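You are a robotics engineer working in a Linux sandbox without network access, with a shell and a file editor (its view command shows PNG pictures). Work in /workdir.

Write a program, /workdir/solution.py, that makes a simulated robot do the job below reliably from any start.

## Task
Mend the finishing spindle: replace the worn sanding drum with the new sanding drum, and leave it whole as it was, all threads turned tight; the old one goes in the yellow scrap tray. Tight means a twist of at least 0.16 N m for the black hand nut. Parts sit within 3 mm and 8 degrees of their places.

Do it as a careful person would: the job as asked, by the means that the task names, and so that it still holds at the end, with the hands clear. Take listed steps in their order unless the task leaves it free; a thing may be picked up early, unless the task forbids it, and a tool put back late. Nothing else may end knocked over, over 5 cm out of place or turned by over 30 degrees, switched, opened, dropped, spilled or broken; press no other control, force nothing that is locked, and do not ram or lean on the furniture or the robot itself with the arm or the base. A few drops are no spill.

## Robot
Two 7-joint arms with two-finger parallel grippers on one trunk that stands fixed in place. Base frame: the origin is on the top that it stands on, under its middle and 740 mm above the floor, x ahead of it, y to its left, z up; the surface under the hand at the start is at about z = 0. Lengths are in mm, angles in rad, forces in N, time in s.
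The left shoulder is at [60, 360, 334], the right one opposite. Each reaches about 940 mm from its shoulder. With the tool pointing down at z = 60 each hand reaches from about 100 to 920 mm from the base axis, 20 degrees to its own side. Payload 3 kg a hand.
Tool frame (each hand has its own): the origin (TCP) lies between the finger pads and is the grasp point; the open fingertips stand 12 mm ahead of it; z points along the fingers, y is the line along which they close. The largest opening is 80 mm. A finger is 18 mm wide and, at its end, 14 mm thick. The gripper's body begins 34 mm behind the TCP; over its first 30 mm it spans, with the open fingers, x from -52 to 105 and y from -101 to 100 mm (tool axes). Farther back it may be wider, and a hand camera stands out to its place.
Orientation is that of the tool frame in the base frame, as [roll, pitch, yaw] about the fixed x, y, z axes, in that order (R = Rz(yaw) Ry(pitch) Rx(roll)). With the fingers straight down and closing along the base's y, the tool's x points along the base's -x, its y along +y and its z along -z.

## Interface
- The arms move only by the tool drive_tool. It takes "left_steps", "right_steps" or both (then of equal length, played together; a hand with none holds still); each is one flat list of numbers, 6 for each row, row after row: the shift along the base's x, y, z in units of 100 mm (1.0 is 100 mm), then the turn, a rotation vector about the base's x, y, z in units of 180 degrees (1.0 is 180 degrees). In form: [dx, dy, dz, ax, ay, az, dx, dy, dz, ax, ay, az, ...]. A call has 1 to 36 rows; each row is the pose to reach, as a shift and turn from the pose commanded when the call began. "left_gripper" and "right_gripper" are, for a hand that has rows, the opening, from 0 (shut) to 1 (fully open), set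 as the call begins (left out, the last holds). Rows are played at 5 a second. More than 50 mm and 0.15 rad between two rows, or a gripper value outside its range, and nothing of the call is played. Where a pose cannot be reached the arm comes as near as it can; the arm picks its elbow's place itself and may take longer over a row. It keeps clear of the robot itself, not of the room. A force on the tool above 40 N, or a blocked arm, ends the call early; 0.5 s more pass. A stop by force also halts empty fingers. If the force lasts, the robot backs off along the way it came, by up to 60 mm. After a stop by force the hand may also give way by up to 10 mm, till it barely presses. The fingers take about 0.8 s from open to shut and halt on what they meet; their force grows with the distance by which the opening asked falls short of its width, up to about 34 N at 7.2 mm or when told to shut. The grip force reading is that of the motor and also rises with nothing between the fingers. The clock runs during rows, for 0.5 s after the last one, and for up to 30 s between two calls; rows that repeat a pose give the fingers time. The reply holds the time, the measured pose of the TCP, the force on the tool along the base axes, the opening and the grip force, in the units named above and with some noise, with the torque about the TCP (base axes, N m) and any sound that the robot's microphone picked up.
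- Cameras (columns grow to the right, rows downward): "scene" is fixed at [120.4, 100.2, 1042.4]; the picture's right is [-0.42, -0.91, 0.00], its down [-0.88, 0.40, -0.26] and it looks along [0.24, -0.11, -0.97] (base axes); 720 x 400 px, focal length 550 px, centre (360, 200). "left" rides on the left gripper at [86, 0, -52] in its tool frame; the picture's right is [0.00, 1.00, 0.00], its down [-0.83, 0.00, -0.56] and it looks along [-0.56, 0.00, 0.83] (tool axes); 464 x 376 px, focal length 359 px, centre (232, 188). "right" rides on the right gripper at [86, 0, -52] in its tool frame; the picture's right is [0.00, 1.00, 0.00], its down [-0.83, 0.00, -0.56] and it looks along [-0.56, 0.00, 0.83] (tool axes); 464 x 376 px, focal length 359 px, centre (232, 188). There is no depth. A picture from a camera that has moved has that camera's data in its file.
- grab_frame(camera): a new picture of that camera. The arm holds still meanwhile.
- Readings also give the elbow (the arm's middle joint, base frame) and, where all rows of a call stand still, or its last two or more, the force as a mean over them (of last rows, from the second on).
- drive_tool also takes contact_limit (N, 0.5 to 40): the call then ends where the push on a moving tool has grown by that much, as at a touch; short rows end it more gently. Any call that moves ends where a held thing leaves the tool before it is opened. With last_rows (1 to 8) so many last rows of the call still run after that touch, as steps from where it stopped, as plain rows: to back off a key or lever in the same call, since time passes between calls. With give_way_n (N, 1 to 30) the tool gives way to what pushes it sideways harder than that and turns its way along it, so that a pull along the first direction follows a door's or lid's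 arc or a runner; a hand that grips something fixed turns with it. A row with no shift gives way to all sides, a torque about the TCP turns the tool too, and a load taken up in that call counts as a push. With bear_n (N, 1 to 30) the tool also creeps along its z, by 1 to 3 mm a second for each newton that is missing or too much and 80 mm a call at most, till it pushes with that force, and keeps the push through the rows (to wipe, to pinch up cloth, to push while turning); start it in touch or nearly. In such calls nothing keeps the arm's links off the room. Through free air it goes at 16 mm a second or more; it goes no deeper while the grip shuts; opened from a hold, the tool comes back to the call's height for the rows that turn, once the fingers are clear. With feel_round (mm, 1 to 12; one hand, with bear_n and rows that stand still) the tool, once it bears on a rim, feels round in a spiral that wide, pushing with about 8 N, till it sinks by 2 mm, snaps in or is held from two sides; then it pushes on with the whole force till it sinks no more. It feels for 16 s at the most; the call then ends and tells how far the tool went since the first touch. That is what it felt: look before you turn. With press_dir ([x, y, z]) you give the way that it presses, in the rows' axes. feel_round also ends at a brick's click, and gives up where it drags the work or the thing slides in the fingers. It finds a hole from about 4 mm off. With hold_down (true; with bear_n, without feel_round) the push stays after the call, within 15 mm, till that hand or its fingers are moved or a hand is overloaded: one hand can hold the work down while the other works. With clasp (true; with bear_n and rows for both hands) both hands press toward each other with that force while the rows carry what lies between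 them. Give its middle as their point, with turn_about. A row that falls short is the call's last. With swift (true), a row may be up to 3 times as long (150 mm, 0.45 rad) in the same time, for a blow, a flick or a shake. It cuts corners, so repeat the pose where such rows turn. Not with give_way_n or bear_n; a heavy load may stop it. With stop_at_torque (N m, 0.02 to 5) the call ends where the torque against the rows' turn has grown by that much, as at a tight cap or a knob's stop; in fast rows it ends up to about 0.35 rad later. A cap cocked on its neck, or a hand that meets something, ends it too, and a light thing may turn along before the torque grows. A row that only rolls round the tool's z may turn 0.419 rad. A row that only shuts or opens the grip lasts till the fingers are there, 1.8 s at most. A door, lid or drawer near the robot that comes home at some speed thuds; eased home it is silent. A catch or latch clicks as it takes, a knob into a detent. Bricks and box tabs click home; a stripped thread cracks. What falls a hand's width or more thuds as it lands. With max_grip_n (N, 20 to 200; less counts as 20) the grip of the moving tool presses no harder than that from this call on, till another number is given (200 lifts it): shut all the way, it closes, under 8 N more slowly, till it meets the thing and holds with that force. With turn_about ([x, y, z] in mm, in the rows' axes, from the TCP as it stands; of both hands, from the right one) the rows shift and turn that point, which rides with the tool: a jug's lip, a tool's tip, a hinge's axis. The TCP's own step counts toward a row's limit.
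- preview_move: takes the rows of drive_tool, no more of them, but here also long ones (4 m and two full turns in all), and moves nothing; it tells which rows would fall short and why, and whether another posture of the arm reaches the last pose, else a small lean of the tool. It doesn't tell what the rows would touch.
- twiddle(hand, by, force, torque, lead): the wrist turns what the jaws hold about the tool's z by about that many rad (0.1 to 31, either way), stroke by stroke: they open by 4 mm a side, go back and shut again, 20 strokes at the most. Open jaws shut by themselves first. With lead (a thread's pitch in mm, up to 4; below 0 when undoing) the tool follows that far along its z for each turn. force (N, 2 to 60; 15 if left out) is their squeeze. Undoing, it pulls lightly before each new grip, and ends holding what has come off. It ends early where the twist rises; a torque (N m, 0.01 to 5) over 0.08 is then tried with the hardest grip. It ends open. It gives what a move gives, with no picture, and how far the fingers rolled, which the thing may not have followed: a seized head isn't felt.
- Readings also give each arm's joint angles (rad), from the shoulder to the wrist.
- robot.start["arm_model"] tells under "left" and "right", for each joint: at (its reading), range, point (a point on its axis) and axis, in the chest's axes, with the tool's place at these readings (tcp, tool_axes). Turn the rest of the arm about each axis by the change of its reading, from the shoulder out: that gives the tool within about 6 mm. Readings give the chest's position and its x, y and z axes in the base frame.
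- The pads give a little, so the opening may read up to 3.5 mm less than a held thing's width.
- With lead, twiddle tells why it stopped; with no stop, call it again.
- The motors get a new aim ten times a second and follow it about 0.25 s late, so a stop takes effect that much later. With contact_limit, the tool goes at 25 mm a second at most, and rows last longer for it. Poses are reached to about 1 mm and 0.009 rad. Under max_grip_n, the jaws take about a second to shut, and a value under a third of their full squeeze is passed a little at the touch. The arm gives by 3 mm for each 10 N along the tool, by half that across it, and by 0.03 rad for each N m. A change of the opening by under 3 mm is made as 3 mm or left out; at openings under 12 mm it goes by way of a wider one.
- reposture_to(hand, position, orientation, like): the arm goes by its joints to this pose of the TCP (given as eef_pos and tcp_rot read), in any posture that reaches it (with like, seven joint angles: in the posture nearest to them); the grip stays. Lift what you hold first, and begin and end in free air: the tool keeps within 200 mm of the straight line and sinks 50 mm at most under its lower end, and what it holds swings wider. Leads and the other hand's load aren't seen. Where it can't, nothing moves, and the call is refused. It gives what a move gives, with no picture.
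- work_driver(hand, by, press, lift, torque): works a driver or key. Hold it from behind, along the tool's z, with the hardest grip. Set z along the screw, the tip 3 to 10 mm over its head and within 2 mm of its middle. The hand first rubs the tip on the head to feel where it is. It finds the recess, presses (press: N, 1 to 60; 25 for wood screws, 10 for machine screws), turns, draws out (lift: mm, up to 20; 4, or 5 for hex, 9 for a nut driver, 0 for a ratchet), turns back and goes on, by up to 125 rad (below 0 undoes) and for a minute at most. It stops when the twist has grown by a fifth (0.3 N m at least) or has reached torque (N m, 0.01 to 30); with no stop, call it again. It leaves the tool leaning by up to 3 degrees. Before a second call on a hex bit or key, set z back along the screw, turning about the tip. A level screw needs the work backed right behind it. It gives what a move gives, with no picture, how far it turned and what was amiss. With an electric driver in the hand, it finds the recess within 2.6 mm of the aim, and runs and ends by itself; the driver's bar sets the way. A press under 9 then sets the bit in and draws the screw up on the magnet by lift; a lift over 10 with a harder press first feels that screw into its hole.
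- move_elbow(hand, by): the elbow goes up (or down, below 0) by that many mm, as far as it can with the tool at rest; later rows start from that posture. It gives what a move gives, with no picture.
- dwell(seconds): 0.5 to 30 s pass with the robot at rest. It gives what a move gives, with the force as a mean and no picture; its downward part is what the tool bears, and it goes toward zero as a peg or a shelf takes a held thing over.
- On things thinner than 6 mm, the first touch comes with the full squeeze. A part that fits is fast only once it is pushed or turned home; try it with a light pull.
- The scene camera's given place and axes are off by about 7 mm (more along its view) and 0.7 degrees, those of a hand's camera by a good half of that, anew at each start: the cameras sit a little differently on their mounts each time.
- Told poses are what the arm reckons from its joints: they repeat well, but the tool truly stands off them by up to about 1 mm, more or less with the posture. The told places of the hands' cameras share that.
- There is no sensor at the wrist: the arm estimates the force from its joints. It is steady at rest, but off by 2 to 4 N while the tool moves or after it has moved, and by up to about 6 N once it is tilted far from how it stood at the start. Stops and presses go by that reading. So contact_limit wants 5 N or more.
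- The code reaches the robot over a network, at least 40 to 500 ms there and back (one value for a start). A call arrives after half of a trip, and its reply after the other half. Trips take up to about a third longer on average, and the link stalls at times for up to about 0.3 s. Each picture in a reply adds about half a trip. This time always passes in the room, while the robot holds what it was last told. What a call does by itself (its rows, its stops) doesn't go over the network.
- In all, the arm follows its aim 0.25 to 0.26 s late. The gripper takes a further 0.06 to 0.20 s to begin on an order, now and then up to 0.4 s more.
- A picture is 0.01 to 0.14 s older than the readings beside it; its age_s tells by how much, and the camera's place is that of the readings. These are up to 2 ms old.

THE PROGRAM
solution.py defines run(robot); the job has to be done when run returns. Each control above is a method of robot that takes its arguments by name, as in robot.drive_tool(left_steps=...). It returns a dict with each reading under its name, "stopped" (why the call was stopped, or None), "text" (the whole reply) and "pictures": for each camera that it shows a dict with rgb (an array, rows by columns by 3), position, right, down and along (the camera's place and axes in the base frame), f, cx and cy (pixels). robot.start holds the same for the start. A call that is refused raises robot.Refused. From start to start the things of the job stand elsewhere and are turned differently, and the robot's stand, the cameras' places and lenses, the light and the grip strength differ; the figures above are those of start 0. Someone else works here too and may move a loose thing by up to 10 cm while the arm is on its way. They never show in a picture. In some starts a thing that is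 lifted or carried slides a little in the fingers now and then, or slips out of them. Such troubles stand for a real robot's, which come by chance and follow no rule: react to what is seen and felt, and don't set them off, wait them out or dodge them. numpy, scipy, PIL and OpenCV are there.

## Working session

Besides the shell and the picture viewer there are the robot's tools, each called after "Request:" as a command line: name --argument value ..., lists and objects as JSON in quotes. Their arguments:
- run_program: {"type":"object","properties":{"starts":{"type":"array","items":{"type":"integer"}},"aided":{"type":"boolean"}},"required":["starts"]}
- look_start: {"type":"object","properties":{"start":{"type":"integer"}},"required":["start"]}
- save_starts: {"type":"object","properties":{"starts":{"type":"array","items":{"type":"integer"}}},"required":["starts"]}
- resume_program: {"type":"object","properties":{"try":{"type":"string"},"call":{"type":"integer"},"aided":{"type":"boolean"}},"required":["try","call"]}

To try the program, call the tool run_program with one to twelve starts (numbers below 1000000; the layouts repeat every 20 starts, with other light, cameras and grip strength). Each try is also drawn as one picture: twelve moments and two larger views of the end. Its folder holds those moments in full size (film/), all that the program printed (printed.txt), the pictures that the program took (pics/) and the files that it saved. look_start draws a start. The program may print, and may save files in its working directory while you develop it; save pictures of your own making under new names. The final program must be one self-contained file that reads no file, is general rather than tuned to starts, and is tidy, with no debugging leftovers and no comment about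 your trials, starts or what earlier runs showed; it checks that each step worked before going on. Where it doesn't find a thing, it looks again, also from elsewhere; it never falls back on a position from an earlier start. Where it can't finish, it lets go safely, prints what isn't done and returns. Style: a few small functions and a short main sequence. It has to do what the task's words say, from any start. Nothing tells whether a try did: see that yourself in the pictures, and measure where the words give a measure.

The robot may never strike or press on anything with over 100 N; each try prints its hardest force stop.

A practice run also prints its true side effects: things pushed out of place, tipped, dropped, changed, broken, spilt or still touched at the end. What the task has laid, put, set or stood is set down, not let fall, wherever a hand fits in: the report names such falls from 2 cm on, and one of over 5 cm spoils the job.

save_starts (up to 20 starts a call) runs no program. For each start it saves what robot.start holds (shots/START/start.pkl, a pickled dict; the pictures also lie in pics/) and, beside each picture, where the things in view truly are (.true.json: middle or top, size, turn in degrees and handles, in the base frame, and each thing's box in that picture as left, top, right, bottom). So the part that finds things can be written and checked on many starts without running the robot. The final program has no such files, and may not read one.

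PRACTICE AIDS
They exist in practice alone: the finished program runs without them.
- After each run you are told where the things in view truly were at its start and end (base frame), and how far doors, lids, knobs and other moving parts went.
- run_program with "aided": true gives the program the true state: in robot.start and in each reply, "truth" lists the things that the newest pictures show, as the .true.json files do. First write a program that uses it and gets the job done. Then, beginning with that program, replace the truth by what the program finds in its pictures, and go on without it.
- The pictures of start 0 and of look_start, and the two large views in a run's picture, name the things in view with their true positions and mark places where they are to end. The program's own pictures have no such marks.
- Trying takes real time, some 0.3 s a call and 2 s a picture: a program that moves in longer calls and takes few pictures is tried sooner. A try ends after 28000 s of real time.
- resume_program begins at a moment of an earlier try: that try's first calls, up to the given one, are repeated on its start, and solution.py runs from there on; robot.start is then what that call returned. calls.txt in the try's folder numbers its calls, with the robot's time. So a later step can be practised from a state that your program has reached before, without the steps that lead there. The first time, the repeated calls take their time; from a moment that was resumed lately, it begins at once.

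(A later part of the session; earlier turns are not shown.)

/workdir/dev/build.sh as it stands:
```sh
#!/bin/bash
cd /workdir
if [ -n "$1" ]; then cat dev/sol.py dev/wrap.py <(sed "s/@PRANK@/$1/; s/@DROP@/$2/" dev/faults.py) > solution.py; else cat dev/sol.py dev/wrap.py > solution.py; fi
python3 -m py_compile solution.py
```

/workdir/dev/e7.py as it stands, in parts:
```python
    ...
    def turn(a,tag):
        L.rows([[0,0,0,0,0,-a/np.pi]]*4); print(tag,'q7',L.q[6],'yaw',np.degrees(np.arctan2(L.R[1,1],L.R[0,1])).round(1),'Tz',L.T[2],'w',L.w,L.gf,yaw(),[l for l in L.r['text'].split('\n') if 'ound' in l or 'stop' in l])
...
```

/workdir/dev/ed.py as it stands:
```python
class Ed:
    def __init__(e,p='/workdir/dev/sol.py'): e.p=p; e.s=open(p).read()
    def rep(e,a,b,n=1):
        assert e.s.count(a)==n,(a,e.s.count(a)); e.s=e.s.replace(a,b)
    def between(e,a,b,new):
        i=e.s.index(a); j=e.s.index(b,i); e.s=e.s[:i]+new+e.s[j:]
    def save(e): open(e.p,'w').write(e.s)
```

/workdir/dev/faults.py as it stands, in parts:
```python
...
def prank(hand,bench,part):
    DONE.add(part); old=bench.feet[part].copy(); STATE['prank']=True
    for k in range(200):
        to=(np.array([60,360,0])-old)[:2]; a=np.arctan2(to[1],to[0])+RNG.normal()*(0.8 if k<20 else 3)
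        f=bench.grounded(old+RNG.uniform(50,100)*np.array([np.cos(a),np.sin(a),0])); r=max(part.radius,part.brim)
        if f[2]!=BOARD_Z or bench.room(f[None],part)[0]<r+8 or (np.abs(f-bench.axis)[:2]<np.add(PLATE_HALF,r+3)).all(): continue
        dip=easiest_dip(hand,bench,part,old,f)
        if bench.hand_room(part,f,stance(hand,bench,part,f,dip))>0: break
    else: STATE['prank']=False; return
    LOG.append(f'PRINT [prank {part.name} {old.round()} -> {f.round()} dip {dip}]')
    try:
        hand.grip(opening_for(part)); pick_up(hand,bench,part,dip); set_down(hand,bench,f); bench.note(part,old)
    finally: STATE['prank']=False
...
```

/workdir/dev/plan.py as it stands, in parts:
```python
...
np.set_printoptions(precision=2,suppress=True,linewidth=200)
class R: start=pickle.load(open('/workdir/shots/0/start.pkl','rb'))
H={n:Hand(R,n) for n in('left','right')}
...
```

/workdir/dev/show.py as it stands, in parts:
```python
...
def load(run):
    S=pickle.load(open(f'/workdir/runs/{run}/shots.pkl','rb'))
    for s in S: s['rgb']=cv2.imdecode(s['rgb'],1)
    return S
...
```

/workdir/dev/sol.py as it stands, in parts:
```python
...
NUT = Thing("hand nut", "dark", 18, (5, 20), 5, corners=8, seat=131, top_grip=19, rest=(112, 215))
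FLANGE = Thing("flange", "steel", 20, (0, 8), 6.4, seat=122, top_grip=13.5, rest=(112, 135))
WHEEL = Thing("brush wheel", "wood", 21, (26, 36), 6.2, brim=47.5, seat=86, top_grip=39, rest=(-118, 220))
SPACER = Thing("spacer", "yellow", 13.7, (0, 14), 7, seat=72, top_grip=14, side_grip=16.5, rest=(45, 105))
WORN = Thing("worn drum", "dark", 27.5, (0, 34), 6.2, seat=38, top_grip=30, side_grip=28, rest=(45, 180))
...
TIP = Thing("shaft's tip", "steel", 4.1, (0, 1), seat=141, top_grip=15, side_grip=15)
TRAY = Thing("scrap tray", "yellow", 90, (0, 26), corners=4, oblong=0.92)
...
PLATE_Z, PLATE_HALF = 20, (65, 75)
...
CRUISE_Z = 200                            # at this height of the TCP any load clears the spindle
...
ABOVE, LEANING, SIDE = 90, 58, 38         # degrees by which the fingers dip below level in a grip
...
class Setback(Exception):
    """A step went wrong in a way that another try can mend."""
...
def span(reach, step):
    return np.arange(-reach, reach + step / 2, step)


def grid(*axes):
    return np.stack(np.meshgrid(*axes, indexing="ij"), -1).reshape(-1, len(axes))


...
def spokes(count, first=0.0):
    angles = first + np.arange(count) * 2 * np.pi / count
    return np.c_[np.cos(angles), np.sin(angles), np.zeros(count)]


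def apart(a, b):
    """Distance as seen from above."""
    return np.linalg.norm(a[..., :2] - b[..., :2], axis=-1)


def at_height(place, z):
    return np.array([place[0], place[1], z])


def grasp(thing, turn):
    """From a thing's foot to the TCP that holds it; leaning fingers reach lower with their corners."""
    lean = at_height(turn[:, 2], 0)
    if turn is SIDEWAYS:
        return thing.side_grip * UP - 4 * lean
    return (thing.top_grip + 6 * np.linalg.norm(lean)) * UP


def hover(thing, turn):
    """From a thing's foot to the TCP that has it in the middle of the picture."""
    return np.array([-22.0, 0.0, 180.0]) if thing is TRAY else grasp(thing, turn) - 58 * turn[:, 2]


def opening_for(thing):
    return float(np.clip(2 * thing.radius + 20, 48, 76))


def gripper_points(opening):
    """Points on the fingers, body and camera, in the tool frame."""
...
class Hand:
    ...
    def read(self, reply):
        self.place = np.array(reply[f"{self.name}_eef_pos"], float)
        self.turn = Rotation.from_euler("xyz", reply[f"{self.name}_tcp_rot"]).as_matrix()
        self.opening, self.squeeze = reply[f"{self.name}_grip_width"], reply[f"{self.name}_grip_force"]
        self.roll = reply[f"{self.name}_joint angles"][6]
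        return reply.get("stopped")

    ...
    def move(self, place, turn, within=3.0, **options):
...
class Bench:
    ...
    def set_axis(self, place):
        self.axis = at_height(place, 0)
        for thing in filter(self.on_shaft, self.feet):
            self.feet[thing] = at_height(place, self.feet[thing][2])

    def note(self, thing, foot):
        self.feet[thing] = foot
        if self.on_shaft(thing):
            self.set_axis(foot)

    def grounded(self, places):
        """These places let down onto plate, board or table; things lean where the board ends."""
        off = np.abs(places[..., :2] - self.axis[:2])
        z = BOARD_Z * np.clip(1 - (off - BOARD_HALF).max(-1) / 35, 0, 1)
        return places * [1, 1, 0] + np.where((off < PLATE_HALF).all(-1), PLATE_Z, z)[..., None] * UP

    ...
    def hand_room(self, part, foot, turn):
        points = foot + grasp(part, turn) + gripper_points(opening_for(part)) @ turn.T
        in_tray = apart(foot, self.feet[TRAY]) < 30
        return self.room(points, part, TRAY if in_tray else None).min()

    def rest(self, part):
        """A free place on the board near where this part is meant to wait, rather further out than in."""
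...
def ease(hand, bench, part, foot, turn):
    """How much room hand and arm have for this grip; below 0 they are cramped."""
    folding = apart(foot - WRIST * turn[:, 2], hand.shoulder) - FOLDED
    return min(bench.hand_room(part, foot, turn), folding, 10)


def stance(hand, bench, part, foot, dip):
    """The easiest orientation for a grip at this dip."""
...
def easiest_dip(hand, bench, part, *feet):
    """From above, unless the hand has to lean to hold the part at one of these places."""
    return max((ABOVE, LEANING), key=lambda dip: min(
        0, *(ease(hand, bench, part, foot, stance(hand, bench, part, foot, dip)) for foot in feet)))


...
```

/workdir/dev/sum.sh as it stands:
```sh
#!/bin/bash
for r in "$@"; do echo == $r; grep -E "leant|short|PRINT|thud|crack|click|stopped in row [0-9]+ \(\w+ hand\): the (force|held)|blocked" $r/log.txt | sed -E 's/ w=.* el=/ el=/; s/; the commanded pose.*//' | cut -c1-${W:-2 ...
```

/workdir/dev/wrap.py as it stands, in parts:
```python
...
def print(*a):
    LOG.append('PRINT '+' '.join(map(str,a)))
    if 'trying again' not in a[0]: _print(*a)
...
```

View /workdir/runs/043_start215/film.png

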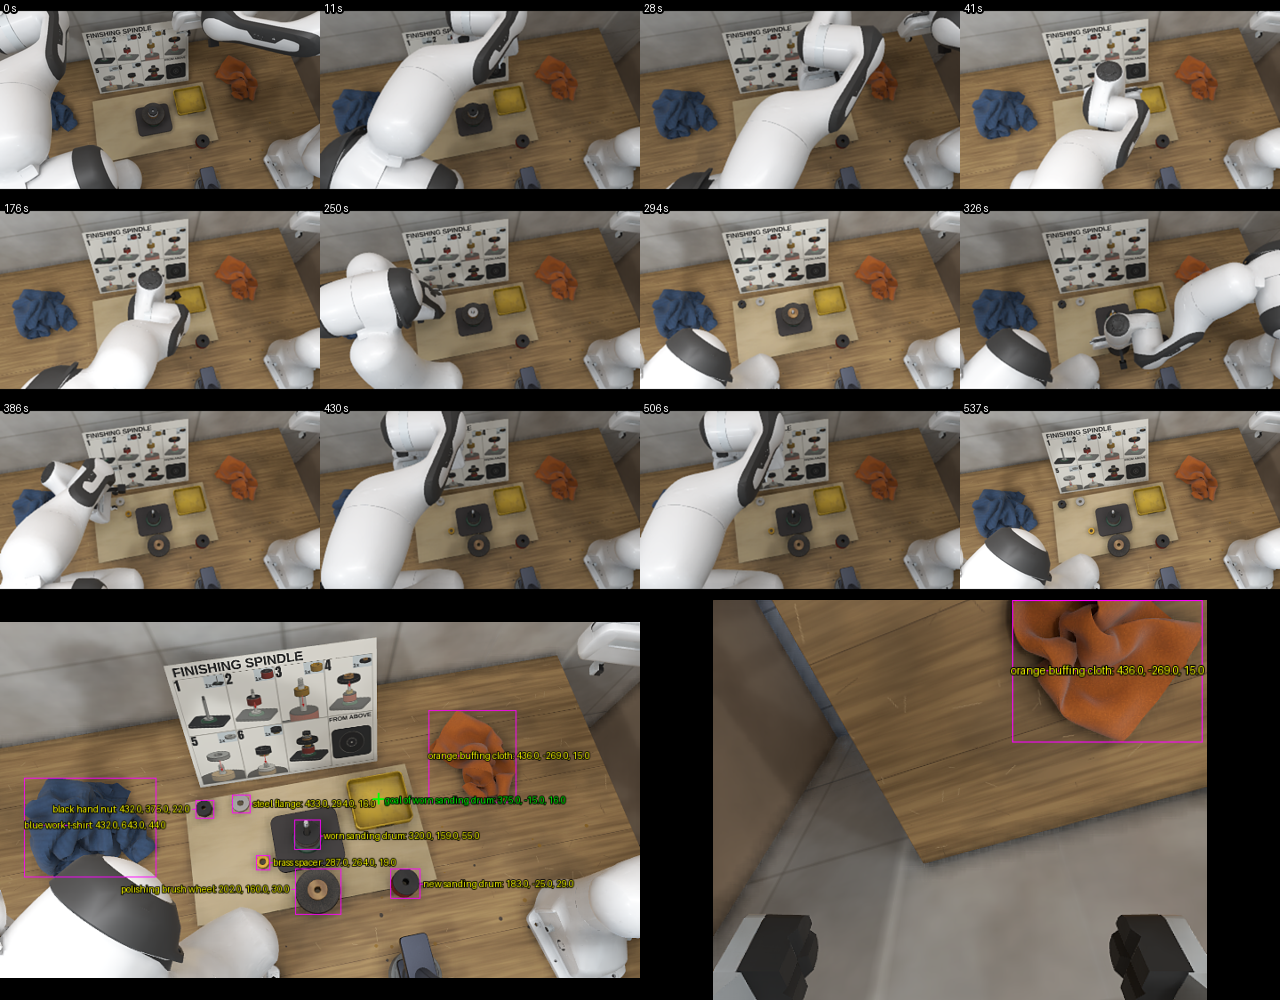

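```bash
cd /workdir; cat runs/04*/log.txt runs/03[67]*/log.txt | grep -oE "stopped[^;']*" | sed -E 's/[0-9]+(\.[0-9]+)?/N/g' | sort | uniq -c | sort -rn | head; grep -n "def gripper_points" -A9 dev/sol.py
```

```text
     32 stopped: it has come off its thread and is still held
     17 stopped: the twist at the wrist rose to the torque asked for
     17 stopped in row N (left hand): the force on the tool passed its limit at N N (the readings are from after the stop)
     10 stopped in row N (left hand): the held thing left the tool
      3 stopped in row N (right hand): the held thing left the tool
      1 stopped: the grip shut on nothing
133:def gripper_points(opening):
134-    """Points on the fingers, body and camera, in the tool frame."""
135-    half = opening / 2
136-    return np.vstack([grid([-9, 9], [-half - 14, -half, half, half + 14], [12]),
137-                      grid([-9, 9], [-half - 30, half + 30], [-18]),
138-                      grid([-22, 0, 22], span(100, 10), [-34]),
139-                      grid([-31, 31], span(100, 10), np.arange(-110, -40, 10)),
140-                      grid([-52, 60, 84, 108], [-15, 0, 15], [-40])])
141-
142-
```

```bash
cd /workdir; python3 - <<'E'
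import sys; sys.path.insert(0,'dev')
from ed import Ed
e=Ed()
e.rep('''    """Points on the fingers, body and camera, in the tool frame."""''','''    """Points on the fingers, body, camera and wrist, in the tool frame."""''')
e.rep('''                      grid([-52, 60, 84, 108], [-15, 0, 15], [-40])])
''','''                      grid([-52, 60, 84, 108], [-15, 0, 15], [-40]),
                      *(55 * spokes(12) + (0, 0, z) for z in np.arange(-240, -100, 20))])
''')
e.rep('''        points = foot + grasp(part, turn) + gripper_points(opening_for(part)) @ turn.T
        in_tray = apart(foot, self.feet[TRAY]) < 30
        return self.room(points, part, TRAY if in_tray else None).min()
''','''        """The least room that the hand has on its way in to grip the part."""
        points = foot + gripper_points(opening_for(part)) @ turn.T
        way = np.linspace(hover(part, turn), grasp(part, turn), 3)
        in_tray = apart(foot, self.feet[TRAY]) < 30
        return self.room(np.vstack(points + way[:, None]), part, TRAY if in_tray else None).min()
''')
e.rep('''            if stopped:
                raise Setback(f"the {self.name} hand met something")
''','''            if stopped:
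                self.bumps += 1
                raise (Setback if self.bumps <= BUMPS else Failure)(f"the {self.name} hand met something")
''')
e.rep('self.load, self.dip, self.tint = None, ABOVE, None','self.load, self.dip, self.tint, self.bumps = None, ABOVE, None, 0')
e.rep('TRIES = 9\n','TRIES, BUMPS = 9, 3                       # for a step; for a hand in the whole job\n')
e.rep('''        """Up, across and down, unless the hand is all but there."""''','''        """Up, across and warily down, unless the hand is all but there."""''')
e.rep('''        self.move(place, turn, within=0.5, step=22 if place[2] < CRUISE_Z else 35)
''','''        self.move(place, turn, within=0.5, **({"contact_limit": 15} if place[2] < CRUISE_Z else {}))
''')
e.rep('''            if self.place[2] < z + 2 or touched and before - self.place[2] < 0.7:
''','''            if self.place[2] < z + 2 or touched and (before - self.place[2] < 0.7 or "its limit" in touched):
''')
e.save()
E
time python3 dev/plan.py | cut -c1-230
cat > dev/plan2.py <<'E'
import sys,pickle; sys.path.insert(0,'/workdir/dev')
from sol import *
class R: start=pickle.load(open('/workdir/shots/0/start.pkl','rb'))
H={n:Hand(R,n) for n in('left','right')}
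def scene(S,stage):
    b=Bench(); b.set_axis(np.array(S+(0,),float))
    for t in (WORN,SPACER,WHEEL,FLANGE,TIP,NUT): b.note(t,at_height(b.axis,t.seat))
    b.note(TRAY,b.axis+(55,-175,12))
    for p in (NUT,FLANGE,WHEEL,SPACER,WORN)[:stage]:
        f=b.rest(p); b.note(p,f)
    return b
for S in ((320,160),(270,10),(370,60)):
  rows={}
  for p,stage in ((NUT,5),(FLANGE,5),(SPACER,5),(WORN,5)):
    b=scene(S,stage); old=b.feet[p].copy()
    for dx in span(100,25):
        line=''
        for dy in span(100,25)[::-1]:
            f=b.grounded(old+(dx,dy,0))
            if np.hypot(dx,dy)>101 or b.room(f[None],p)[0]<p.radius+3 or f[2]==PLATE_Z or f[0]>S[0]+140: line+=' '; continue
            b.note(p,f)
            dip=easiest_dip(H['left'],b,p,f,b.feet[TRAY] if p is WORN else old); T=stance(H['left'],b,p,f,dip)
            room=b.hand_room(p,f,T); e=ease(H['left'],b,p,f,T)
            line+='X' if room<-4 else 'f' if e<-15 else 'c' if e<0 else 'L' if dip==LEANING else '.'
        rows[dx]=rows.get(dx,'')+line+' | '
  print(S,'nut flange spacer worn (x down, y leftwards)')
  for dx in rows: print(rows[dx])
E
python3 dev/plan2.py
```

```text
(370, 60) han 0/9>0/10 | fla 0/2>0/10 | bru 0/10>0/10[-118.   80.] | spa s>s | wor s>s | wor 0/10>0/10 | new 0/10>0/10 | new s>s | spa s>s | bru 0/10>0/10 | fla 0/10>0/2 | han 0/10>0/9
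(370, 160) han 0/9>0/10 | fla 0/2>0/10 | bru 0/10>0/10[-118.    0.] | spa s>s | wor s>s | wor 0/10>0/10 | new 0/10>0/10 | new s>s | spa s>s | bru 0/10>0/10 | fla 0/10>0/2 | han 0/10>0/9
(270, 10) han 0/9>0/10 | fla 0/2>0/10 | bru 0/10>0/10[-118.  130.] | spa s>s | wor s>s | wor 0/6>0/10 | new -70/10>0/6 | new s>s | spa s>s | bru 0/10>0/10 | fla 0/10>0/2 | han 0/10>0/9
(320, 160) han 0/9>0/10 | fla 0/2>0/10 | bru 0/10>0/10[-118.    0.] | spa s>s | wor s>s | wor 0/6>0/10 | new 20/10>0/6 | new s>s | spa s>s | bru 0/10>0/10 | fla 0/10>0/2 | han 0/10>0/9
(320, -40) han 0/9>0/10 | fla 0/2>0/10 | bru 0/10>0/10[-118.  180.] | spa s>s | wor s>s | wor 0/10>0/10 | new 10/10>0/10 | new s>s | spa s>s | bru 0/10>0/10 | fla 0/10>0/2 | han 0/10>0/9
(370, -40) han 0/9>0/10 | fla 0/2>0/10 | bru 0/10>0/10[-118.  180.] | spa s>s | wor s>s | wor 0/10>0/10 | new 0/10>0/10 | new s>s | spa s>s | bru 0/10>0/10 | fla 0/10>0/2 | han 0/10>0/9
(270, 160) han 0/-10>0/10 | fla 0/-10>0/10 | bru 0/10>0/10[-118.    0.] | spa s>s | wor s>s | worL 0/10>0/10 | newL 0/10>0/10 | new s>s | spa s>s | bru 0/10>0/10 | fla 0/10>0/-10 | han 0/10>0/-10
(270, 110) han 0/9>0/10 | fla 0/2>0/10 | bru 0/10>0/10[-118.   30.] | spa s>s | wor s>s | worL 0/10>0/10 | newL 0/10>0/10 | new s>s | spa s>s | bru 0/10>0/10 | fla 0/10>0/2 | han 0/10>0/9
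(270, 60) han 0/9>0/10 | fla 0/2>0/10 | bru 0/10>0/10[-118.   80.] | spa s>s | wor s>s | worL 0/10>0/10 | newL 0/10>0/10 | new s>s | spa s>s | bru 0/10>0/10 | fla 0/10>0/2 | han 0/10>0/9
(320, 110) han 0/9>0/10 | fla 0/2>0/10 | bru 0/10>0/10[-118.   30.] | spa s>s | wor s>s | wor 0/10>0/10 | new 0/10>0/10 | new s>s | spa s>s | bru 0/10>0/10 | fla 0/10>0/2 | han 0/10>0/9
(320, 160) nut flange spacer worn (x down, y leftwards)
          |     L     |     c     |     L     | 
  .L      |           |   LLL     |   LLLLL   | 
 ...      |           |  ccLc     |  LLLLLL   | 
 ....     |     ..    |    Lc     |  LLLLL    | 
......    |    ...... |    ..     | ......    | 
 .....    |    .....  |    ..     |  .  .     | 
          |           |  c   ...  |           | 
          |           |      ..   |           | 
          |           |           |           | 
(270, 10) nut flange spacer worn (x down, y leftwards)
          |     .     |     c     |     L     | 
  LL      |           |   LL.     |   LLLLL   | 
 LLL      |           |  cc..     |  LLLLL.   | 
 ....     |     ..    |    ..     |  LLLL.    | 
......    |    ...... |    ..     | LLLL..    | 
 .....    |    .....  |    ..     |  L  .     | 
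          |           |  c   ...  |           | 
          |           |      ..   |           | 
          |           |           |           | 
(370, 60) nut flange spacer worn (x down, y leftwards)
          |     .     |     L     |     L     | 
  ..      |           |   ...     |   LL...   | 
 ...      |           |  ....     |  ......   | 
 ....     |     ..    |    ..     |  .....    | 
......    |    ...... |    ..     | ......    | 
 .....    |    .....  |    ..     |  .  .     | 
          |           |  c   ...  |           | 
          |           |      ..   |           | 
          |           |           |           | 
real	0m5.314s
user	0m5.002s
sys	0m0.127s
```

```bash
cd /workdir; python3 - <<'E'
import sys; sys.path.insert(0,'dev')
exec(open('dev/plan2.py').read().split('for S in')[0])
b=scene((320,160),4); p=SPACER; old=b.feet[p].copy()
for f in ((285,269),(265,265),(315,315),(315,290),(290,240)):
    f=np.array(f+(12.,)); b.note(p,f)
    dip=easiest_dip(H['left'],b,p,f,old); T=stance(H['left'],b,p,f,dip)
    print(f,dip,round(np.degrees(np.arctan2(-T[1,0],-T[0,0]))),b.hand_room(p,f,T).round(1),round(ease(H['left'],b,p,f,T),1))
from ed import Ed
e=Ed('/workdir/dev/faults.py')
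e.rep("        if bench.hand_room(part,f,stance(hand,bench,part,f,dip))>0: break","        room=bench.hand_room(part,f,stance(hand,bench,part,f,dip))\n        if room>-4 and (k>40 or ease(hand,bench,part,f,stance(hand,bench,part,f,dip))<6 or dip==LEANING): break")
e.save()
E
dev/build.sh 0.9 0
```

```text
[285. 269.  12.] 58 40 3.8 3.8
[265. 265.  12.] 58 30 -2.3 -2.3
[315. 315.  12.] 58 0 26.0 10
[315. 290.  12.] 58 20 14.5 10
[290. 240.  12.] 58 30 -5.8 -5.8
```

Request:
run_program --starts '[215,235,214,217]' --aided true

```text
start 215: the program ran to its end; ended at 1505 s after 643 calls; force stops 0; side effects: none; picture: runs/044_start215/film.png
truly, at the start (base frame, mm): new sanding drum middle [183.0, -25.0, 29.0], turned 53.0 degrees; polishing brush wheel middle [320.0, 160.0, 104.0], turned -90.0 degrees; steel flange middle [320.0, 160.0, 126.0], turned -90.0 degrees; black hand nut middle [320.0, 160.0, 141.0], turned -90.0 degrees; scrap tray top [375.0, -15.0, 16.0], turned -90.0 degrees; spindle leaflet middle [584.0, 169.0, 133.0], turned -92.0 degrees; yellow scrap tray middle [375.0, -15.0, 25.0], turned -90.0 degrees; blue work t-shirt middle [432.0, 643.0, 44.0], its own corners (two of the hem, then the upper outer ends) [[338.0, 635.0, 4.0], [443.0, 661.0, 2.0], [351.0, 514.0, 12.0], [363.0, 702.0, 1.0]], the middle of its top edge [542.0, 611.0, 4.0], 12% lying open; orange buffing cloth middle [436.0, -269.0, 15.0], its own corners [[385.0, -249.0, 1.0], [322.0, -302.0, 12.0], [536.0, -237.0, 1.0], [494.0, -168.0, 1.0]], 30% lying open
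truly, at the end (base frame, mm): polishing brush wheel middle [320.0, 160.0, 104.0], turned -90.0 degrees; steel flange middle [320.0, 160.0, 126.0], turned -86.0 degrees; black hand nut middle [320.0, 160.0, 141.0], turned -102.0 degrees; worn sanding drum middle [378.0, -17.0, 33.0], turned -83.0 degrees; scrap tray top [375.0, -15.0, 16.0], turned -90.0 degrees; blue work t-shirt middle [432.0, 643.0, 44.0], its own corners (two of the hem, then the upper outer ends) [[338.0, 635.0, 4.0], [443.0, 661.0, 2.0], [351.0, 514.0, 12.0], [363.0, 702.0, 1.0]], the middle of its top edge [542.0, 611.0, 4.0], 12% lying open; orange buffing cloth middle [436.0, -269.0, 15.0], its own corners [[385.0, -249.0, 1.0], [322.0, -302.0, 12.0], [536.0, -237.0, 1.0], [494.0, -168.0, 1.0]], 30% lying open
The new drum is fitted, the nut is tight and the worn drum is in the scrap tray.

start 235: the program ran to its end; ended at 1084 s after 452 calls; force stops 0; side effects: none; picture: runs/044_start235/film.png
truly, at the start (base frame, mm): new sanding drum middle [183.0, -25.0, 29.0], turned 53.0 degrees; polishing brush wheel middle [320.0, 160.0, 104.0], turned -90.0 degrees; steel flange middle [320.0, 160.0, 126.0], turned -90.0 degrees; black hand nut middle [320.0, 160.0, 141.0], turned -90.0 degrees; worn sanding drum middle [320.0, 160.0, 55.0], turned -90.0 degrees; scrap tray top [375.0, -15.0, 16.0], turned -90.0 degrees; spindle leaflet middle [584.0, 169.0, 133.0], turned -92.0 degrees; yellow scrap tray middle [375.0, -15.0, 25.0], turned -90.0 degrees; spindle stand middle [320.0, 160.0, 77.0], turned -90.0 degrees; spindle board middle [320.0, 160.0, 6.0], turned -90.0 degrees; orange buffing cloth middle [436.0, -269.0, 15.0], its own corners [[385.0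, -249.0, 1.0], [322.0, -302.0, 12.0], [536.0, -237.0, 1.0], [494.0, -168.0, 1.0]], 30% lying open
truly, at the end (base frame, mm): new sanding drum middle [326.0, 147.0, 55.0], turned 31.0 degrees; brass spacer middle [279.0, 261.0, 19.0], turned -117.0 degrees; polishing brush wheel middle [203.0, 160.0, 30.0], turned -90.0 degrees; steel flange middle [433.0, 295.0, 16.0], turned -86.0 degrees; black hand nut middle [432.0, 374.0, 22.0], turned -93.0 degrees; worn sanding drum middle [376.0, -16.0, 33.0], turned -89.0 degrees; scrap tray top [375.0, -15.0, 16.0], turned -90.0 degrees; blue work t-shirt middle [432.0, 643.0, 44.0], its own corners (two of the hem, then the upper outer ends) [[338.0, 635.0, 4.0], [442.0, 662.0, 2.0], [351.0, 514.0, 12.0], [363.0, 702.0, 1.0]], the middle of its top edge [542.0, 611.0, 4.0], 12% lying open; orange buffing cloth middle [436.0, -269.0, 15.0], its own corners [[385.0, -249.0, 1.0], [322.0, -302.0, 12.0], [536.0, -237.0, 1.0], [494.0, -168.0, 1.0]], 30% lying open
Stopped: the left hand met something. Not done: spacer to the spindle, brush wheel to the spindle, flange to the spindle, hand nut to the spindle

start 214: the program ran to its end; ended at 1035 s after 474 calls; force stops 0; side effects: none; picture: runs/044_start214/film.png
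truly, at the start (base frame, mm): new sanding drum middle [147.0, -179.0, 29.0], turned -101.0 degrees; polishing brush wheel middle [270.0, 10.0, 104.0], turned -90.0 degrees; steel flange middle [270.0, 10.0, 126.0], turned -90.0 degrees; black hand nut middle [270.0, 10.0, 141.0], turned -90.0 degrees; scrap tray top [273.0, -165.0, 16.0], turned 75.0 degrees; spindle leaflet middle [532.0, -6.0, 133.0], turned -92.0 degrees; orange buffing cloth middle [386.0, -419.0, 15.0], its own corners [[335.0, -399.0, 1.0], [272.0, -452.0, 12.0], [486.0, -387.0, 1.0], [444.0, -318.0, 1.0]], 30% lying open; yellow scrap tray middle [273.0, -165.0, 25.0], turned 75.0 degrees
truly, at the end (base frame, mm): new sanding drum middle [270.0, 10.0, 55.0], turned -110.0 degrees; brass spacer middle [270.0, 11.0, 79.0], turned -79.0 degrees; polishing brush wheel middle [152.0, 153.0, 30.0], turned -76.0 degrees; steel flange middle [382.0, 144.0, 16.0], turned -90.0 degrees; black hand nut middle [383.0, 224.0, 22.0], turned -90.0 degrees; worn sanding drum middle [274.0, -167.0, 33.0], turned -90.0 degrees; scrap tray top [273.0, -165.0, 16.0], turned 75.0 degrees; blue work t-shirt middle [382.0, 493.0, 44.0], its own corners (two of the hem, then the upper outer ends) [[288.0, 485.0, 4.0], [392.0, 512.0, 2.0], [301.0, 364.0, 12.0], [313.0, 552.0, 1.0]], the middle of its top edge [492.0, 461.0, 4.0], 12% lying open; orange buffing cloth middle [386.0, -419.0, 15.0], its own corners [[335.0, -399.0, 1.0], [272.0, -452.0, 12.0], [486.0, -387.0, 1.0], [444.0, -318.0, 1.0]], 30% lying open
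Stopped: the right hand cannot reach [143. 224. 200.]. Not done: brush wheel to the spindle, flange to the spindle, hand nut to the spindle

start 217: the program ran to its end; ended at 1030 s after 465 calls; force stops 0; side effects: none; picture: runs/044_start217/film.png
truly, at the start (base frame, mm): new sanding drum middle [184.0, -216.0, 29.0], turned -35.0 degrees; polishing brush wheel middle [320.0, -40.0, 104.0], turned -90.0 degrees; steel flange middle [320.0, -40.0, 126.0], turned -90.0 degrees; black hand nut middle [320.0, -40.0, 141.0], turned -90.0 degrees; scrap tray top [375.0, -215.0, 16.0], turned -90.0 degrees; spindle leaflet middle [578.0, -45.0, 133.0], turned -89.0 degrees; orange buffing cloth middle [436.0, -469.0, 15.0], its own corners [[385.0, -449.0, 1.0], [322.0, -502.0, 12.0], [536.0, -437.0, 1.0], [494.0, -368.0, 1.0]], 30% lying open; yellow scrap tray middle [375.0, -215.0, 25.0], turned -90.0 degrees; spindle stand middle [320.0, -40.0, 77.0], turned -90.0 degrees; spindle board middle [320.0, -40.0, 6.0], turned -90.0 degrees
truly, at the end (base frame, mm): new sanding drum middle [321.0, -40.0, 55.0], turned -49.0 degrees; brass spacer middle [321.0, -40.0, 79.0], turned -167.0 degrees; polishing brush wheel middle [172.0, 217.0, 26.0], turned -94.0 degrees; steel flange middle [432.0, 94.0, 16.0], turned -86.0 degrees; black hand nut middle [432.0, 174.0, 22.0], turned -92.0 degrees; worn sanding drum middle [377.0, -216.0, 33.0], turned -99.0 degrees; scrap tray top [375.0, -215.0, 16.0], turned -90.0 degrees; blue work t-shirt middle [432.0, 443.0, 44.0], its own corners (two of the hem, then the upper outer ends) [[338.0, 435.0, 4.0], [442.0, 462.0, 2.0], [351.0, 314.0, 12.0], [363.0, 502.0, 1.0]], the middle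 of its top edge [542.0, 411.0, 4.0], 12% lying open; orange buffing cloth middle [436.0, -469.0, 15.0], its own corners [[385.0, -449.0, 1.0], [322.0, -502.0, 12.0], [536.0, -437.0, 1.0], [494.0, -368.0, 1.0]], 30% lying open
Stopped: the right hand cannot reach [169. 220. 200.]. Not done: brush wheel to the spindle, flange to the spindle, hand nut to the spindle
```

```bash
cd /workdir; L=runs/044_start235/log.txt; n=$(grep -n "met something" $L | head -1| cut -d: -f1); grep -n "prank" $L; sed -n "$((n-16)),$((n+3))p" $L | sed -E 's/; the commanded pose.*//; s/ gf=[0-9.]*//; s/stopped in row/row/' | cut -c1-230; echo ...; grep -B1 "met something" $L | grep -v "^--" | cut -c1-150; grep -h "prank" runs/044_start21[547]/log.txt;  grep -hE "again" runs/044_start21[547]/log.txt
```

```text
71:PRINT [prank flange [433. 295.  12.] -> [342. 298.  12.] dip 58]
261:PRINT [prank new drum [365. 340.  12.] -> [307. 321.  12.] dip 58]
387:PRINT [prank spacer [366. 264.  12.] -> [280. 261.  12.] dip 58]
395 t=979.9 left drive p=[365.6, 266.2, 380.0] w=48.5 F=[-0.5, -0.1, 0.9] q=[ 0.1 -0.4  0.1  2.3  0.1  1.7  0.2] el=[  5 359 656]  
396 t=981.4 left repos p=[365.8, 266.3, 380.0] w=48.5 F=[0.2, 0.3, 0.2] q=[ 0.4 -0.4 -0.1  2.3  0.1  1.7  0.3] el=[ 13 393 656]  
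  REV #53 hand nut 1.00
  REV #53 flange 0.97
  REV #53 brush wheel 1.00
  REV #53 spacer 0.00
398 t=983.1 left drive p=[365.5, 264.3, 379.9] w=48.5 F=[0.3, 0.2, 0.2] q=[ 0.4 -0.4 -0.1  2.3  0.1  1.7  0.3] el=[ 13 393 656]  
399 t=984.1 left repos p=[365.5, 264.3, 379.9] w=48.5 F=[0.3, 0.3, 0.2] q=[ 0.4 -0.4 -0.1  2.3  0.1  1.7  0.3] el=[ 13 393 656]  
  SEE #54 search spacer like 0.99 at [277.1 261.8  12. ] err [-1.9  0.8] true ([279.0, 261.0, 19.0], 0)
401 t=987.1 left drive p=[300.5, 282.2, 200.2] w=48.5 F=[0.7, -0.4, 2.2] q=[ 0.2 -0.5 -0.2  2.9  0.3  1.1  0.6] el=[ -3 392 653]  
402 t=993.0 left drive p=[300.1, 281.5, 78.0] w=48.5 F=[1.5, -1.1, 2.2] q=[ 0.3 -0.  -0.2  2.9  0.6  0.7  0.3] el=[141 349 650] lim 
403 t=994.2 left drive p=[301.2, 280.8, 78.2] w=48.5 F=[0.9, -1.7, 1.0] q=[ 0.3 -0.  -0.2  2.9  0.6  0.7  0.3] el=[140 349 650] lim 
  SEE #55 near spacer like 1.00 at [279.2 261.8  12. ] err [0.2 0.8] true ([279.0, 261.0, 19.0], 0)
405 t=996.0 left drive p=[303.0, 282.1, 79.0] w=48.5 F=[0.7, -1.8, 0.3] q=[ 0.3  0.  -0.2  2.9  0.6  0.8  0.3] el=[142 349 650] lim 
406 t=997.2 left drive p=[302.8, 280.8, 78.1] w=48.5 F=[0.4, -1.8, 1.4] q=[ 0.3  0.  -0.2  2.9  0.6  0.7  0.3] el=[142 348 650] lim 
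407 t=1000.5 left drive p=[282.7, 264.9, 35.3] w=48.5 F=[-0.5, -0.5, 2.6] q=[ 0.4  0.2 -0.1  2.9  0.9  0.6  0.1] el=[188 320 632] lim 
PRINT spacer: the left hand met something; trying again
408 t=1001.5 left drive p=[282.6, 265.0, 35.3] w=48.5 F=[-0.6, -0.8, 1.0] q=[ 0.4  0.2 -0.1  2.9  0.9  0.6  0.1] el=[188 320 632]  
409 t=1003.6 left drive p=[282.6, 265.3, 199.7] w=48.5 F=[0.4, -2.2, 0.1] q=[ 0.2 -0.5 -0.1  2.9  0.4  1.1  0.6] el=[-22 392 649]  
410 t=1004.6 left drive p=[282.8, 265.1, 199.7] w=48.5 F=[0.4, -2.1, 0.1] q=[ 0.2 -0.5 -0.1  2.9  0.4  1.1  0.6] el=[-22 392 649]  
...
407 t=1000.5 left drive p=[282.7, 264.9, 35.3] w=48.5 gf=0.1 F=[-0.5, -0.5, 2.6] q=[ 0.4  0.2 -0.1  2.9  0.9  0.6  0.1] el=[188 320 632] lim 
PRINT spacer: the left hand met something; trying again
420 t=1024.2 left drive p=[282.1, 264.4, 35.9] w=48.5 gf=0.1 F=[0.4, -0.7, 1.4] q=[ 0.4  0.2 -0.1  2.9  0.9  0.6  0.1] el=[187 319 632] lim 
PRINT spacer: the left hand met something; trying again
433 t=1047.8 left drive p=[282.6, 263.6, 36.5] w=48.5 gf=0.0 F=[1.5, 0.1, 3.3] q=[ 0.4  0.2 -0.1  2.9  0.9  0.6  0.1] el=[186 320 633] lim 
PRINT spacer: the left hand met something; trying again
445 t=1070.2 left drive p=[282.8, 264.3, 36.2] w=48.5 gf=0.1 F=[0.7, -0.1, 3.3] q=[ 0.4  0.2 -0.1  2.9  0.9  0.6  0.1] el=[187 319 632] lim 
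PRINT Stopped: the left hand met something. Not done: spacer to the spindle, brush wheel to the spindle, flange to the spindle, hand nut to the spindl
PRINT [prank spacer [316. 116.  12.] -> [252. 127.  12.] dip 90]
PRINT [prank worn drum [316. 192.  12.] -> [230. 228.  12.] dip 58]
PRINT [prank new drum [316. 191.  12.] -> [288. 243.  12.] dip 58]
PRINT [prank brush wheel [153. 141.  12.] -> [143. 224.  12.] dip 90]
PRINT [prank spacer [366. 263.  12.] -> [315. 299.  12.] dip 58]
PRINT [prank worn drum [365. 341.  12.] -> [314. 313.  12.] dip 58]
PRINT [prank new drum [366. 341.  12.] -> [294. 380.  12.] dip 58]
PRINT [prank brush wheel [204. 160.  12.] -> [188. 100.  12.] dip 90]
PRINT [prank flange [432. 295.  12.] -> [342. 293.  12.] dip 58]
PRINT [prank hand nut [433. 376.  12.] -> [353. 414.  12.] dip 58]
PRINT [prank brush wheel [202. 139.  12.] -> [181. 212.  12.] dip 90]
PRINT [prank worn drum [366. 142.  12.] -> [274. 150.  12.] dip 58]
PRINT [prank new drum [367. 140.  12.] -> [286. 162.  12.] dip 90]
PRINT [prank spacer [364.  67.  12.] -> [447.  13.  12.] dip 90]
PRINT new drum: it did not go down onto its seat; trying again
PRINT spacer: it slipped out of the fingers; trying again
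PRINT worn drum: it slipped out of the fingers; trying again
PRINT new drum: it slipped out of the fingers; trying again
```

```bash
cd /workdir; L=$(grep -l "did not go down" runs/044*/log.txt); echo $L; n=$(grep -n "did not go down" $L | head -1| cut -d: -f1); sed -n "$((n-22)),$((n+12))p" $L | sed -E 's/; the commanded pose.*//; s/ q=.* el=\[[^]]*\]//; s/stopped in row/row/' | cut -c1-170; grep -c "did not go down" runs/0[34]*/log.txt | grep -v ":0"
```

```text
runs/044_start214/log.txt runs/044_start235/log.txt
runs/031_start4/log.txt:6
runs/037_start8/log.txt:6
runs/044_start214/log.txt:1
runs/044_start235/log.txt:1bash: runs/044_start214: value too great for base (error token is "044_start214")
```

```bash
cd /workdir; for L in runs/044_start214/log.txt runs/044_start235/log.txt; do n=$(grep -n "did not go down" $L | head -1| cut -d: -f1); sed -n "$((n-20)),$((n+9))p" $L | sed -E 's/; the commanded pose.*//; s/ q=.* el=\[[^]]*\]//; s/stopped in row/row/; s/ left drive//' | cut -c1-150; echo; done
```

```text
  REV #44 new drum 0.99
333 t=758.8 p=[279.6, 60.9, 200.4] w=74.8 gf=0.1 F=[0.2, 0.1, -2.2]  
334 t=760.0 p=[279.3, 60.4, 191.2] w=74.8 gf=0.1 F=[-0.3, 1.0, -1.4] lim 
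335 t=761.0 p=[279.5, 60.2, 192.4] w=74.8 gf=0.1 F=[0.8, 0.9, -2.0] lim 
  SEE #45 near shaft's tip like 1.00 at [271.   11.3 141. ] err [1.  1.3] true ([270.0, 10.0, 77.0], 0)
337 t=762.1 p=[279.3, 60.0, 199.2] w=74.8 gf=0.1 F=[0.7, -0.5, -1.8]  
338 t=764.1 p=[323.8, 239.5, 200.0] w=74.8 gf=0.1 F=[-0.6, 0.2, -2.0]  
339 t=769.9 p=[323.9, 240.2, 75.6] w=74.8 gf=0.1 F=[0.8, 1.0, -1.9] lim 
  SEE #46 near new drum like 1.00 at [315.5 194.1  12. ] err [1.5 2.1] true ([314.0, 192.0, 29.0], 0)
341 t=771.0 p=[324.5, 241.8, 76.1] w=74.8 gf=0.0 F=[0.6, 0.8, -1.3] lim 
342 t=772.0 p=[324.0, 242.5, 76.3] w=74.8 gf=0.1 F=[0.5, -0.3, -1.8] lim 
343 t=775.1 p=[315.9, 197.4, 39.8] w=74.8 gf=0.0 F=[0.6, 0.2, -1.9] lim 
344 t=776.8 p=[315.9, 197.4, 39.8] w=52.0 gf=27.9 F=[0.3, 0.1, -1.1]  
345 t=780.4 p=[316.3, 197.0, 199.8] w=52.0 gf=28.1 F=[0.1, 1.3, -3.3]  
346 t=782.4 p=[270.6, 14.7, 199.9] w=52.0 gf=27.7 F=[1.6, 1.2, -2.8]  
347 t=783.4 p=[272.5, 13.7, 199.4] w=52.0 gf=26.6 F=[0.6, 0.6, -3.3]  
348 t=786.0 p=[272.1, 13.7, 167.1] w=52.0 gf=27.4 F=[0.5, 2.3, -1.8] lim 
349 t=787.8 p=[272.1, 14.0, 153.3] w=52.0 gf=27.2 F=[-0.1, 0.3, -1.5] lim 
350 t=789.0 p=[271.8, 14.4, 152.2] w=52.0 gf=27.8 F=[1.5, 0.8, -2.3] lim 
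351 t=789.9 p=[271.7, 14.1, 151.9] w=52.0 gf=27.4 F=[1.3, 0.8, -2.9] lim 
PRINT new drum: it did not go down onto its seat; trying again
352 t=791.7 p=[272.4, 14.3, 200.1] w=52.0 gf=27.6 F=[1.4, 0.6, -2.9]  
353 t=793.6 p=[316.6, 194.5, 200.0] w=52.0 gf=27.0 F=[0.4, -0.1, -2.7]  
354 t=799.2 p=[316.7, 194.0, 79.8] w=52.0 gf=27.2 F=[0.5, 0.8, -1.6] lim 
355 t=801.6 p=[316.1, 193.9, 48.0] w=52.0 gf=27.6 F=[0.5, 0.5, -2.0] lim 
356 t=803.7 p=[317.5, 194.1, 40.4] w=52.0 gf=27.2 F=[0.3, 0.4, -0.7] lim 
357 t=804.9 p=[316.6, 193.8, 40.4] w=67.0 gf=0.1 F=[0.6, 0.4, -0.6]  
358 t=806.8 p=[316.3, 194.8, 200.2] w=67.0 gf=0.1 F=[0.3, 0.4, -2.0]  
359 t=808.0 p=[324.3, 238.7, 199.9] w=67.0 gf=0.1 F=[-0.4, 0.2, -1.3]  
360 t=813.8 p=[325.4, 239.2, 75.9] w=67.0 gf=0.0 F=[0.7, -0.3, -1.3] lim 

  REV #43 hand nut 1.00
  REV #43 flange 0.97
  REV #43 spacer 1.00
  REV #43 new drum 1.00
311 t=797.4 p=[328.7, 208.6, 200.3] w=75.1 gf=0.1 F=[0.2, -2.4, 2.1]  
312 t=798.8 p=[328.7, 208.8, 191.8] w=75.1 gf=0.1 F=[0.3, -1.7, 2.1] lim 
  SEE #44 near shaft's tip like 1.00 at [320.3 159.5 141. ] err [ 0.3 -0.5] true ([320.0, 160.0, 77.0], 0)
314 t=800.5 p=[328.6, 208.7, 199.8] w=75.1 gf=0.0 F=[0.6, -1.4, 1.1]  
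315 t=802.8 p=[372.4, 388.6, 199.7] w=75.1 gf=0.1 F=[2.0, -2.2, 2.7]  
316 t=808.8 p=[372.6, 388.8, 75.7] w=75.1 gf=0.1 F=[1.0, -2.4, 2.5] lim 
  SEE #45 near new drum like 1.00 at [364.1 341.3  12. ] err [1.1 1.3] true ([363.0, 340.0, 29.0], 0)
318 t=810.5 p=[372.6, 388.8, 75.8] w=75.1 gf=0.0 F=[0.6, -1.5, 2.7] lim 
319 t=811.8 p=[372.4, 389.9, 75.8] w=75.1 gf=0.1 F=[0.4, -1.4, 3.1] lim 
320 t=815.1 p=[365.2, 344.4, 40.5] w=75.1 gf=0.0 F=[0.3, -1.4, 2.4] lim 
321 t=816.3 p=[364.3, 344.7, 39.5] w=75.1 gf=0.0 F=[0.1, -2.1, 3.0] lim 
322 t=818.1 p=[364.2, 344.7, 39.4] w=51.2 gf=27.4 F=[-0.2, -2.3, 3.3]  
323 t=822.1 p=[363.5, 344.3, 200.4] w=51.0 gf=27.4 F=[0.3, -2.1, 0.1]  
324 t=824.3 p=[321.0, 162.5, 199.9] w=51.0 gf=27.5 F=[-0.5, -1.0, 0.4]  
325 t=827.9 p=[321.3, 162.8, 153.2] w=51.0 gf=27.0 F=[0.0, -2.1, 1.2] lim 
326 t=829.2 p=[321.1, 163.0, 153.0] w=51.0 gf=27.0 F=[0.7, -2.3, 0.0] lim 
PRINT new drum: it did not go down onto its seat; trying again
327 t=831.0 p=[320.9, 162.7, 199.7] w=51.0 gf=27.6 F=[0.4, -2.0, -0.2]  
328 t=833.2 p=[366.1, 342.8, 200.3] w=51.0 gf=27.3 F=[-0.3, -2.7, 1.7]  
329 t=839.0 p=[366.5, 342.2, 79.7] w=51.0 gf=27.1 F=[0.0, -2.2, 1.7] lim 
330 t=840.3 p=[365.6, 343.1, 79.8] w=51.0 gf=27.5 F=[0.4, -2.0, 1.7] lim 
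331 t=842.9 p=[366.2, 342.7, 48.2] w=51.0 gf=27.2 F=[0.2, -2.7, 3.3] lim 
332 t=845.4 p=[366.1, 343.1, 39.8] w=51.0 gf=27.1 F=[1.3, -0.5, 3.3] lim 
333 t=846.6 p=[366.0, 343.0, 39.7] w=67.0 gf=0.1 F=[1.3, -1.2, 2.8]  
334 t=848.6 p=[365.4, 342.7, 200.1] w=67.0 gf=0.1 F=[0.6, -1.7, 3.1]  
335 t=850.1 p=[374.3, 388.3, 199.4] w=67.0 gf=0.0 F=[1.5, -3.0, 2.4]  
```

```bash
cd /workdir; cat > solution.py <<'E'
import numpy as np
def run(robot):
    print(robot.start['left_eef_pos'])
    r=robot.drive_tool(left_steps=[0]*12,bear_n=8,feel_round=3,press_dir=[0,0,-1])
    print(r['time']-robot.start['time'],r['left_eef_pos'],r['left_tcp_rot'],r['left_wrist_force'],r['stopped'])
    print([l for l in r['text'].split('\n') if not l.startswith(('left_','right_','chest','time'))])
    raise RuntimeError('experiment')
E
```

```text
(no output)
```

Request:
resume_program --try "044_start235" --call 326

```text
start 235: the program crashed; ended at 842 s after 1 calls; force stops 0; side effects: spindle drum is still touched; picture: runs/045_start235/film.png
truly, at the start (base frame, mm): new sanding drum middle [183.0, -25.0, 29.0], turned 53.0 degrees; polishing brush wheel middle [320.0, 160.0, 104.0], turned -90.0 degrees; steel flange middle [320.0, 160.0, 126.0], turned -90.0 degrees; black hand nut middle [320.0, 160.0, 141.0], turned -90.0 degrees; worn sanding drum middle [320.0, 160.0, 55.0], turned -90.0 degrees; scrap tray top [375.0, -15.0, 16.0], turned -90.0 degrees; spindle leaflet middle [584.0, 169.0, 133.0], turned -92.0 degrees; yellow scrap tray middle [375.0, -15.0, 25.0], turned -90.0 degrees; spindle stand middle [320.0, 160.0, 77.0], turned -90.0 degrees; spindle board middle [320.0, 160.0, 6.0], turned -90.0 degrees; orange buffing cloth middle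 [436.0, -269.0, 15.0], its own corners [[385.0, -249.0, 1.0], [322.0, -302.0, 12.0], [536.0, -237.0, 1.0], [494.0, -168.0, 1.0]], 30% lying open
truly, at the end (base frame, mm): new sanding drum middle [320.0, 160.0, 79.0], turned 35.0 degrees; polishing brush wheel middle [203.0, 160.0, 30.0], turned -90.0 degrees; worn sanding drum middle [376.0, -16.0, 33.0], turned -89.0 degrees; scrap tray top [375.0, -15.0, 16.0], turned -90.0 degrees; spindle stand middle [320.0, 160.0, 77.0], turned -90.0 degrees; spindle board middle [320.0, 160.0, 6.0], turned -90.0 degrees; yellow scrap tray middle [375.0, -15.0, 25.0], turned -90.0 degrees; spindle leaflet middle [584.0, 169.0, 133.0], turned -92.0 degrees; orange buffing cloth middle [436.0, -269.0, 15.0], its own corners [[385.0, -249.0, 1.0], [322.0, -302.0, 12.0], [536.0, -237.0, 1.0], [494.0, -168.0, 1.0]], 30% lying open
[321.1, 162.9, 153.0]
12.799999999999955 [321.3, 163.2, 89.5] [3.138, -0.904, -1.738] [-1.0, 1.0, 3.4] None
["left joints allow a turn about the tool's z of: [3.84, -1.745]"]
Traceback (most recent call last):
  File "solution.py", line 7, in run
    raise RuntimeError('experiment')
RuntimeError: experiment
```

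Request:
resume_program --try "044_start214" --call 351

```text
start 214: the program crashed; ended at 800 s after 1 calls; force stops 0; side effects: spindle drum is still touched; picture: runs/046_start214/film.png
truly, at the start (base frame, mm): new sanding drum middle [147.0, -179.0, 29.0], turned -101.0 degrees; polishing brush wheel middle [270.0, 10.0, 104.0], turned -90.0 degrees; steel flange middle [270.0, 10.0, 126.0], turned -90.0 degrees; black hand nut middle [270.0, 10.0, 141.0], turned -90.0 degrees; scrap tray top [273.0, -165.0, 16.0], turned 75.0 degrees; spindle leaflet middle [532.0, -6.0, 133.0], turned -92.0 degrees; orange buffing cloth middle [386.0, -419.0, 15.0], its own corners [[335.0, -399.0, 1.0], [272.0, -452.0, 12.0], [486.0, -387.0, 1.0], [444.0, -318.0, 1.0]], 30% lying open; yellow scrap tray middle [273.0, -165.0, 25.0], turned 75.0 degrees
truly, at the end (base frame, mm): new sanding drum middle [270.0, 10.0, 62.0], turned -110.0 degrees; polishing brush wheel middle [153.0, 140.0, 30.0], turned -90.0 degrees; worn sanding drum middle [274.0, -167.0, 33.0], turned -90.0 degrees; scrap tray top [273.0, -165.0, 16.0], turned 75.0 degrees; spindle stand middle [270.0, 10.0, 77.0], turned -90.0 degrees; spindle board middle [270.0, 10.0, 6.0], turned -90.0 degrees; yellow scrap tray middle [273.0, -165.0, 25.0], turned 75.0 degrees; spindle leaflet middle [532.0, -6.0, 133.0], turned -92.0 degrees; orange buffing cloth middle [386.0, -419.0, 15.0], its own corners [[335.0, -399.0, 1.0], [272.0, -452.0, 12.0], [486.0, -387.0, 1.0], [444.0, -318.0, 1.0]], 30% lying open
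[271.7, 14.2, 152.1]
10.0 [271.6, 15.1, 72.4] [-3.124, -0.929, -1.758] [-1.0, 1.0, -1.8] None
["left joints allow a turn about the tool's z of: [3.84, -1.745]", 'the left tool went since the first touch: [-0.1, 0.7, -71.7]']
Traceback (most recent call last):
  File "solution.py", line 7, in run
    raise RuntimeError('experiment')
RuntimeError: experiment
```

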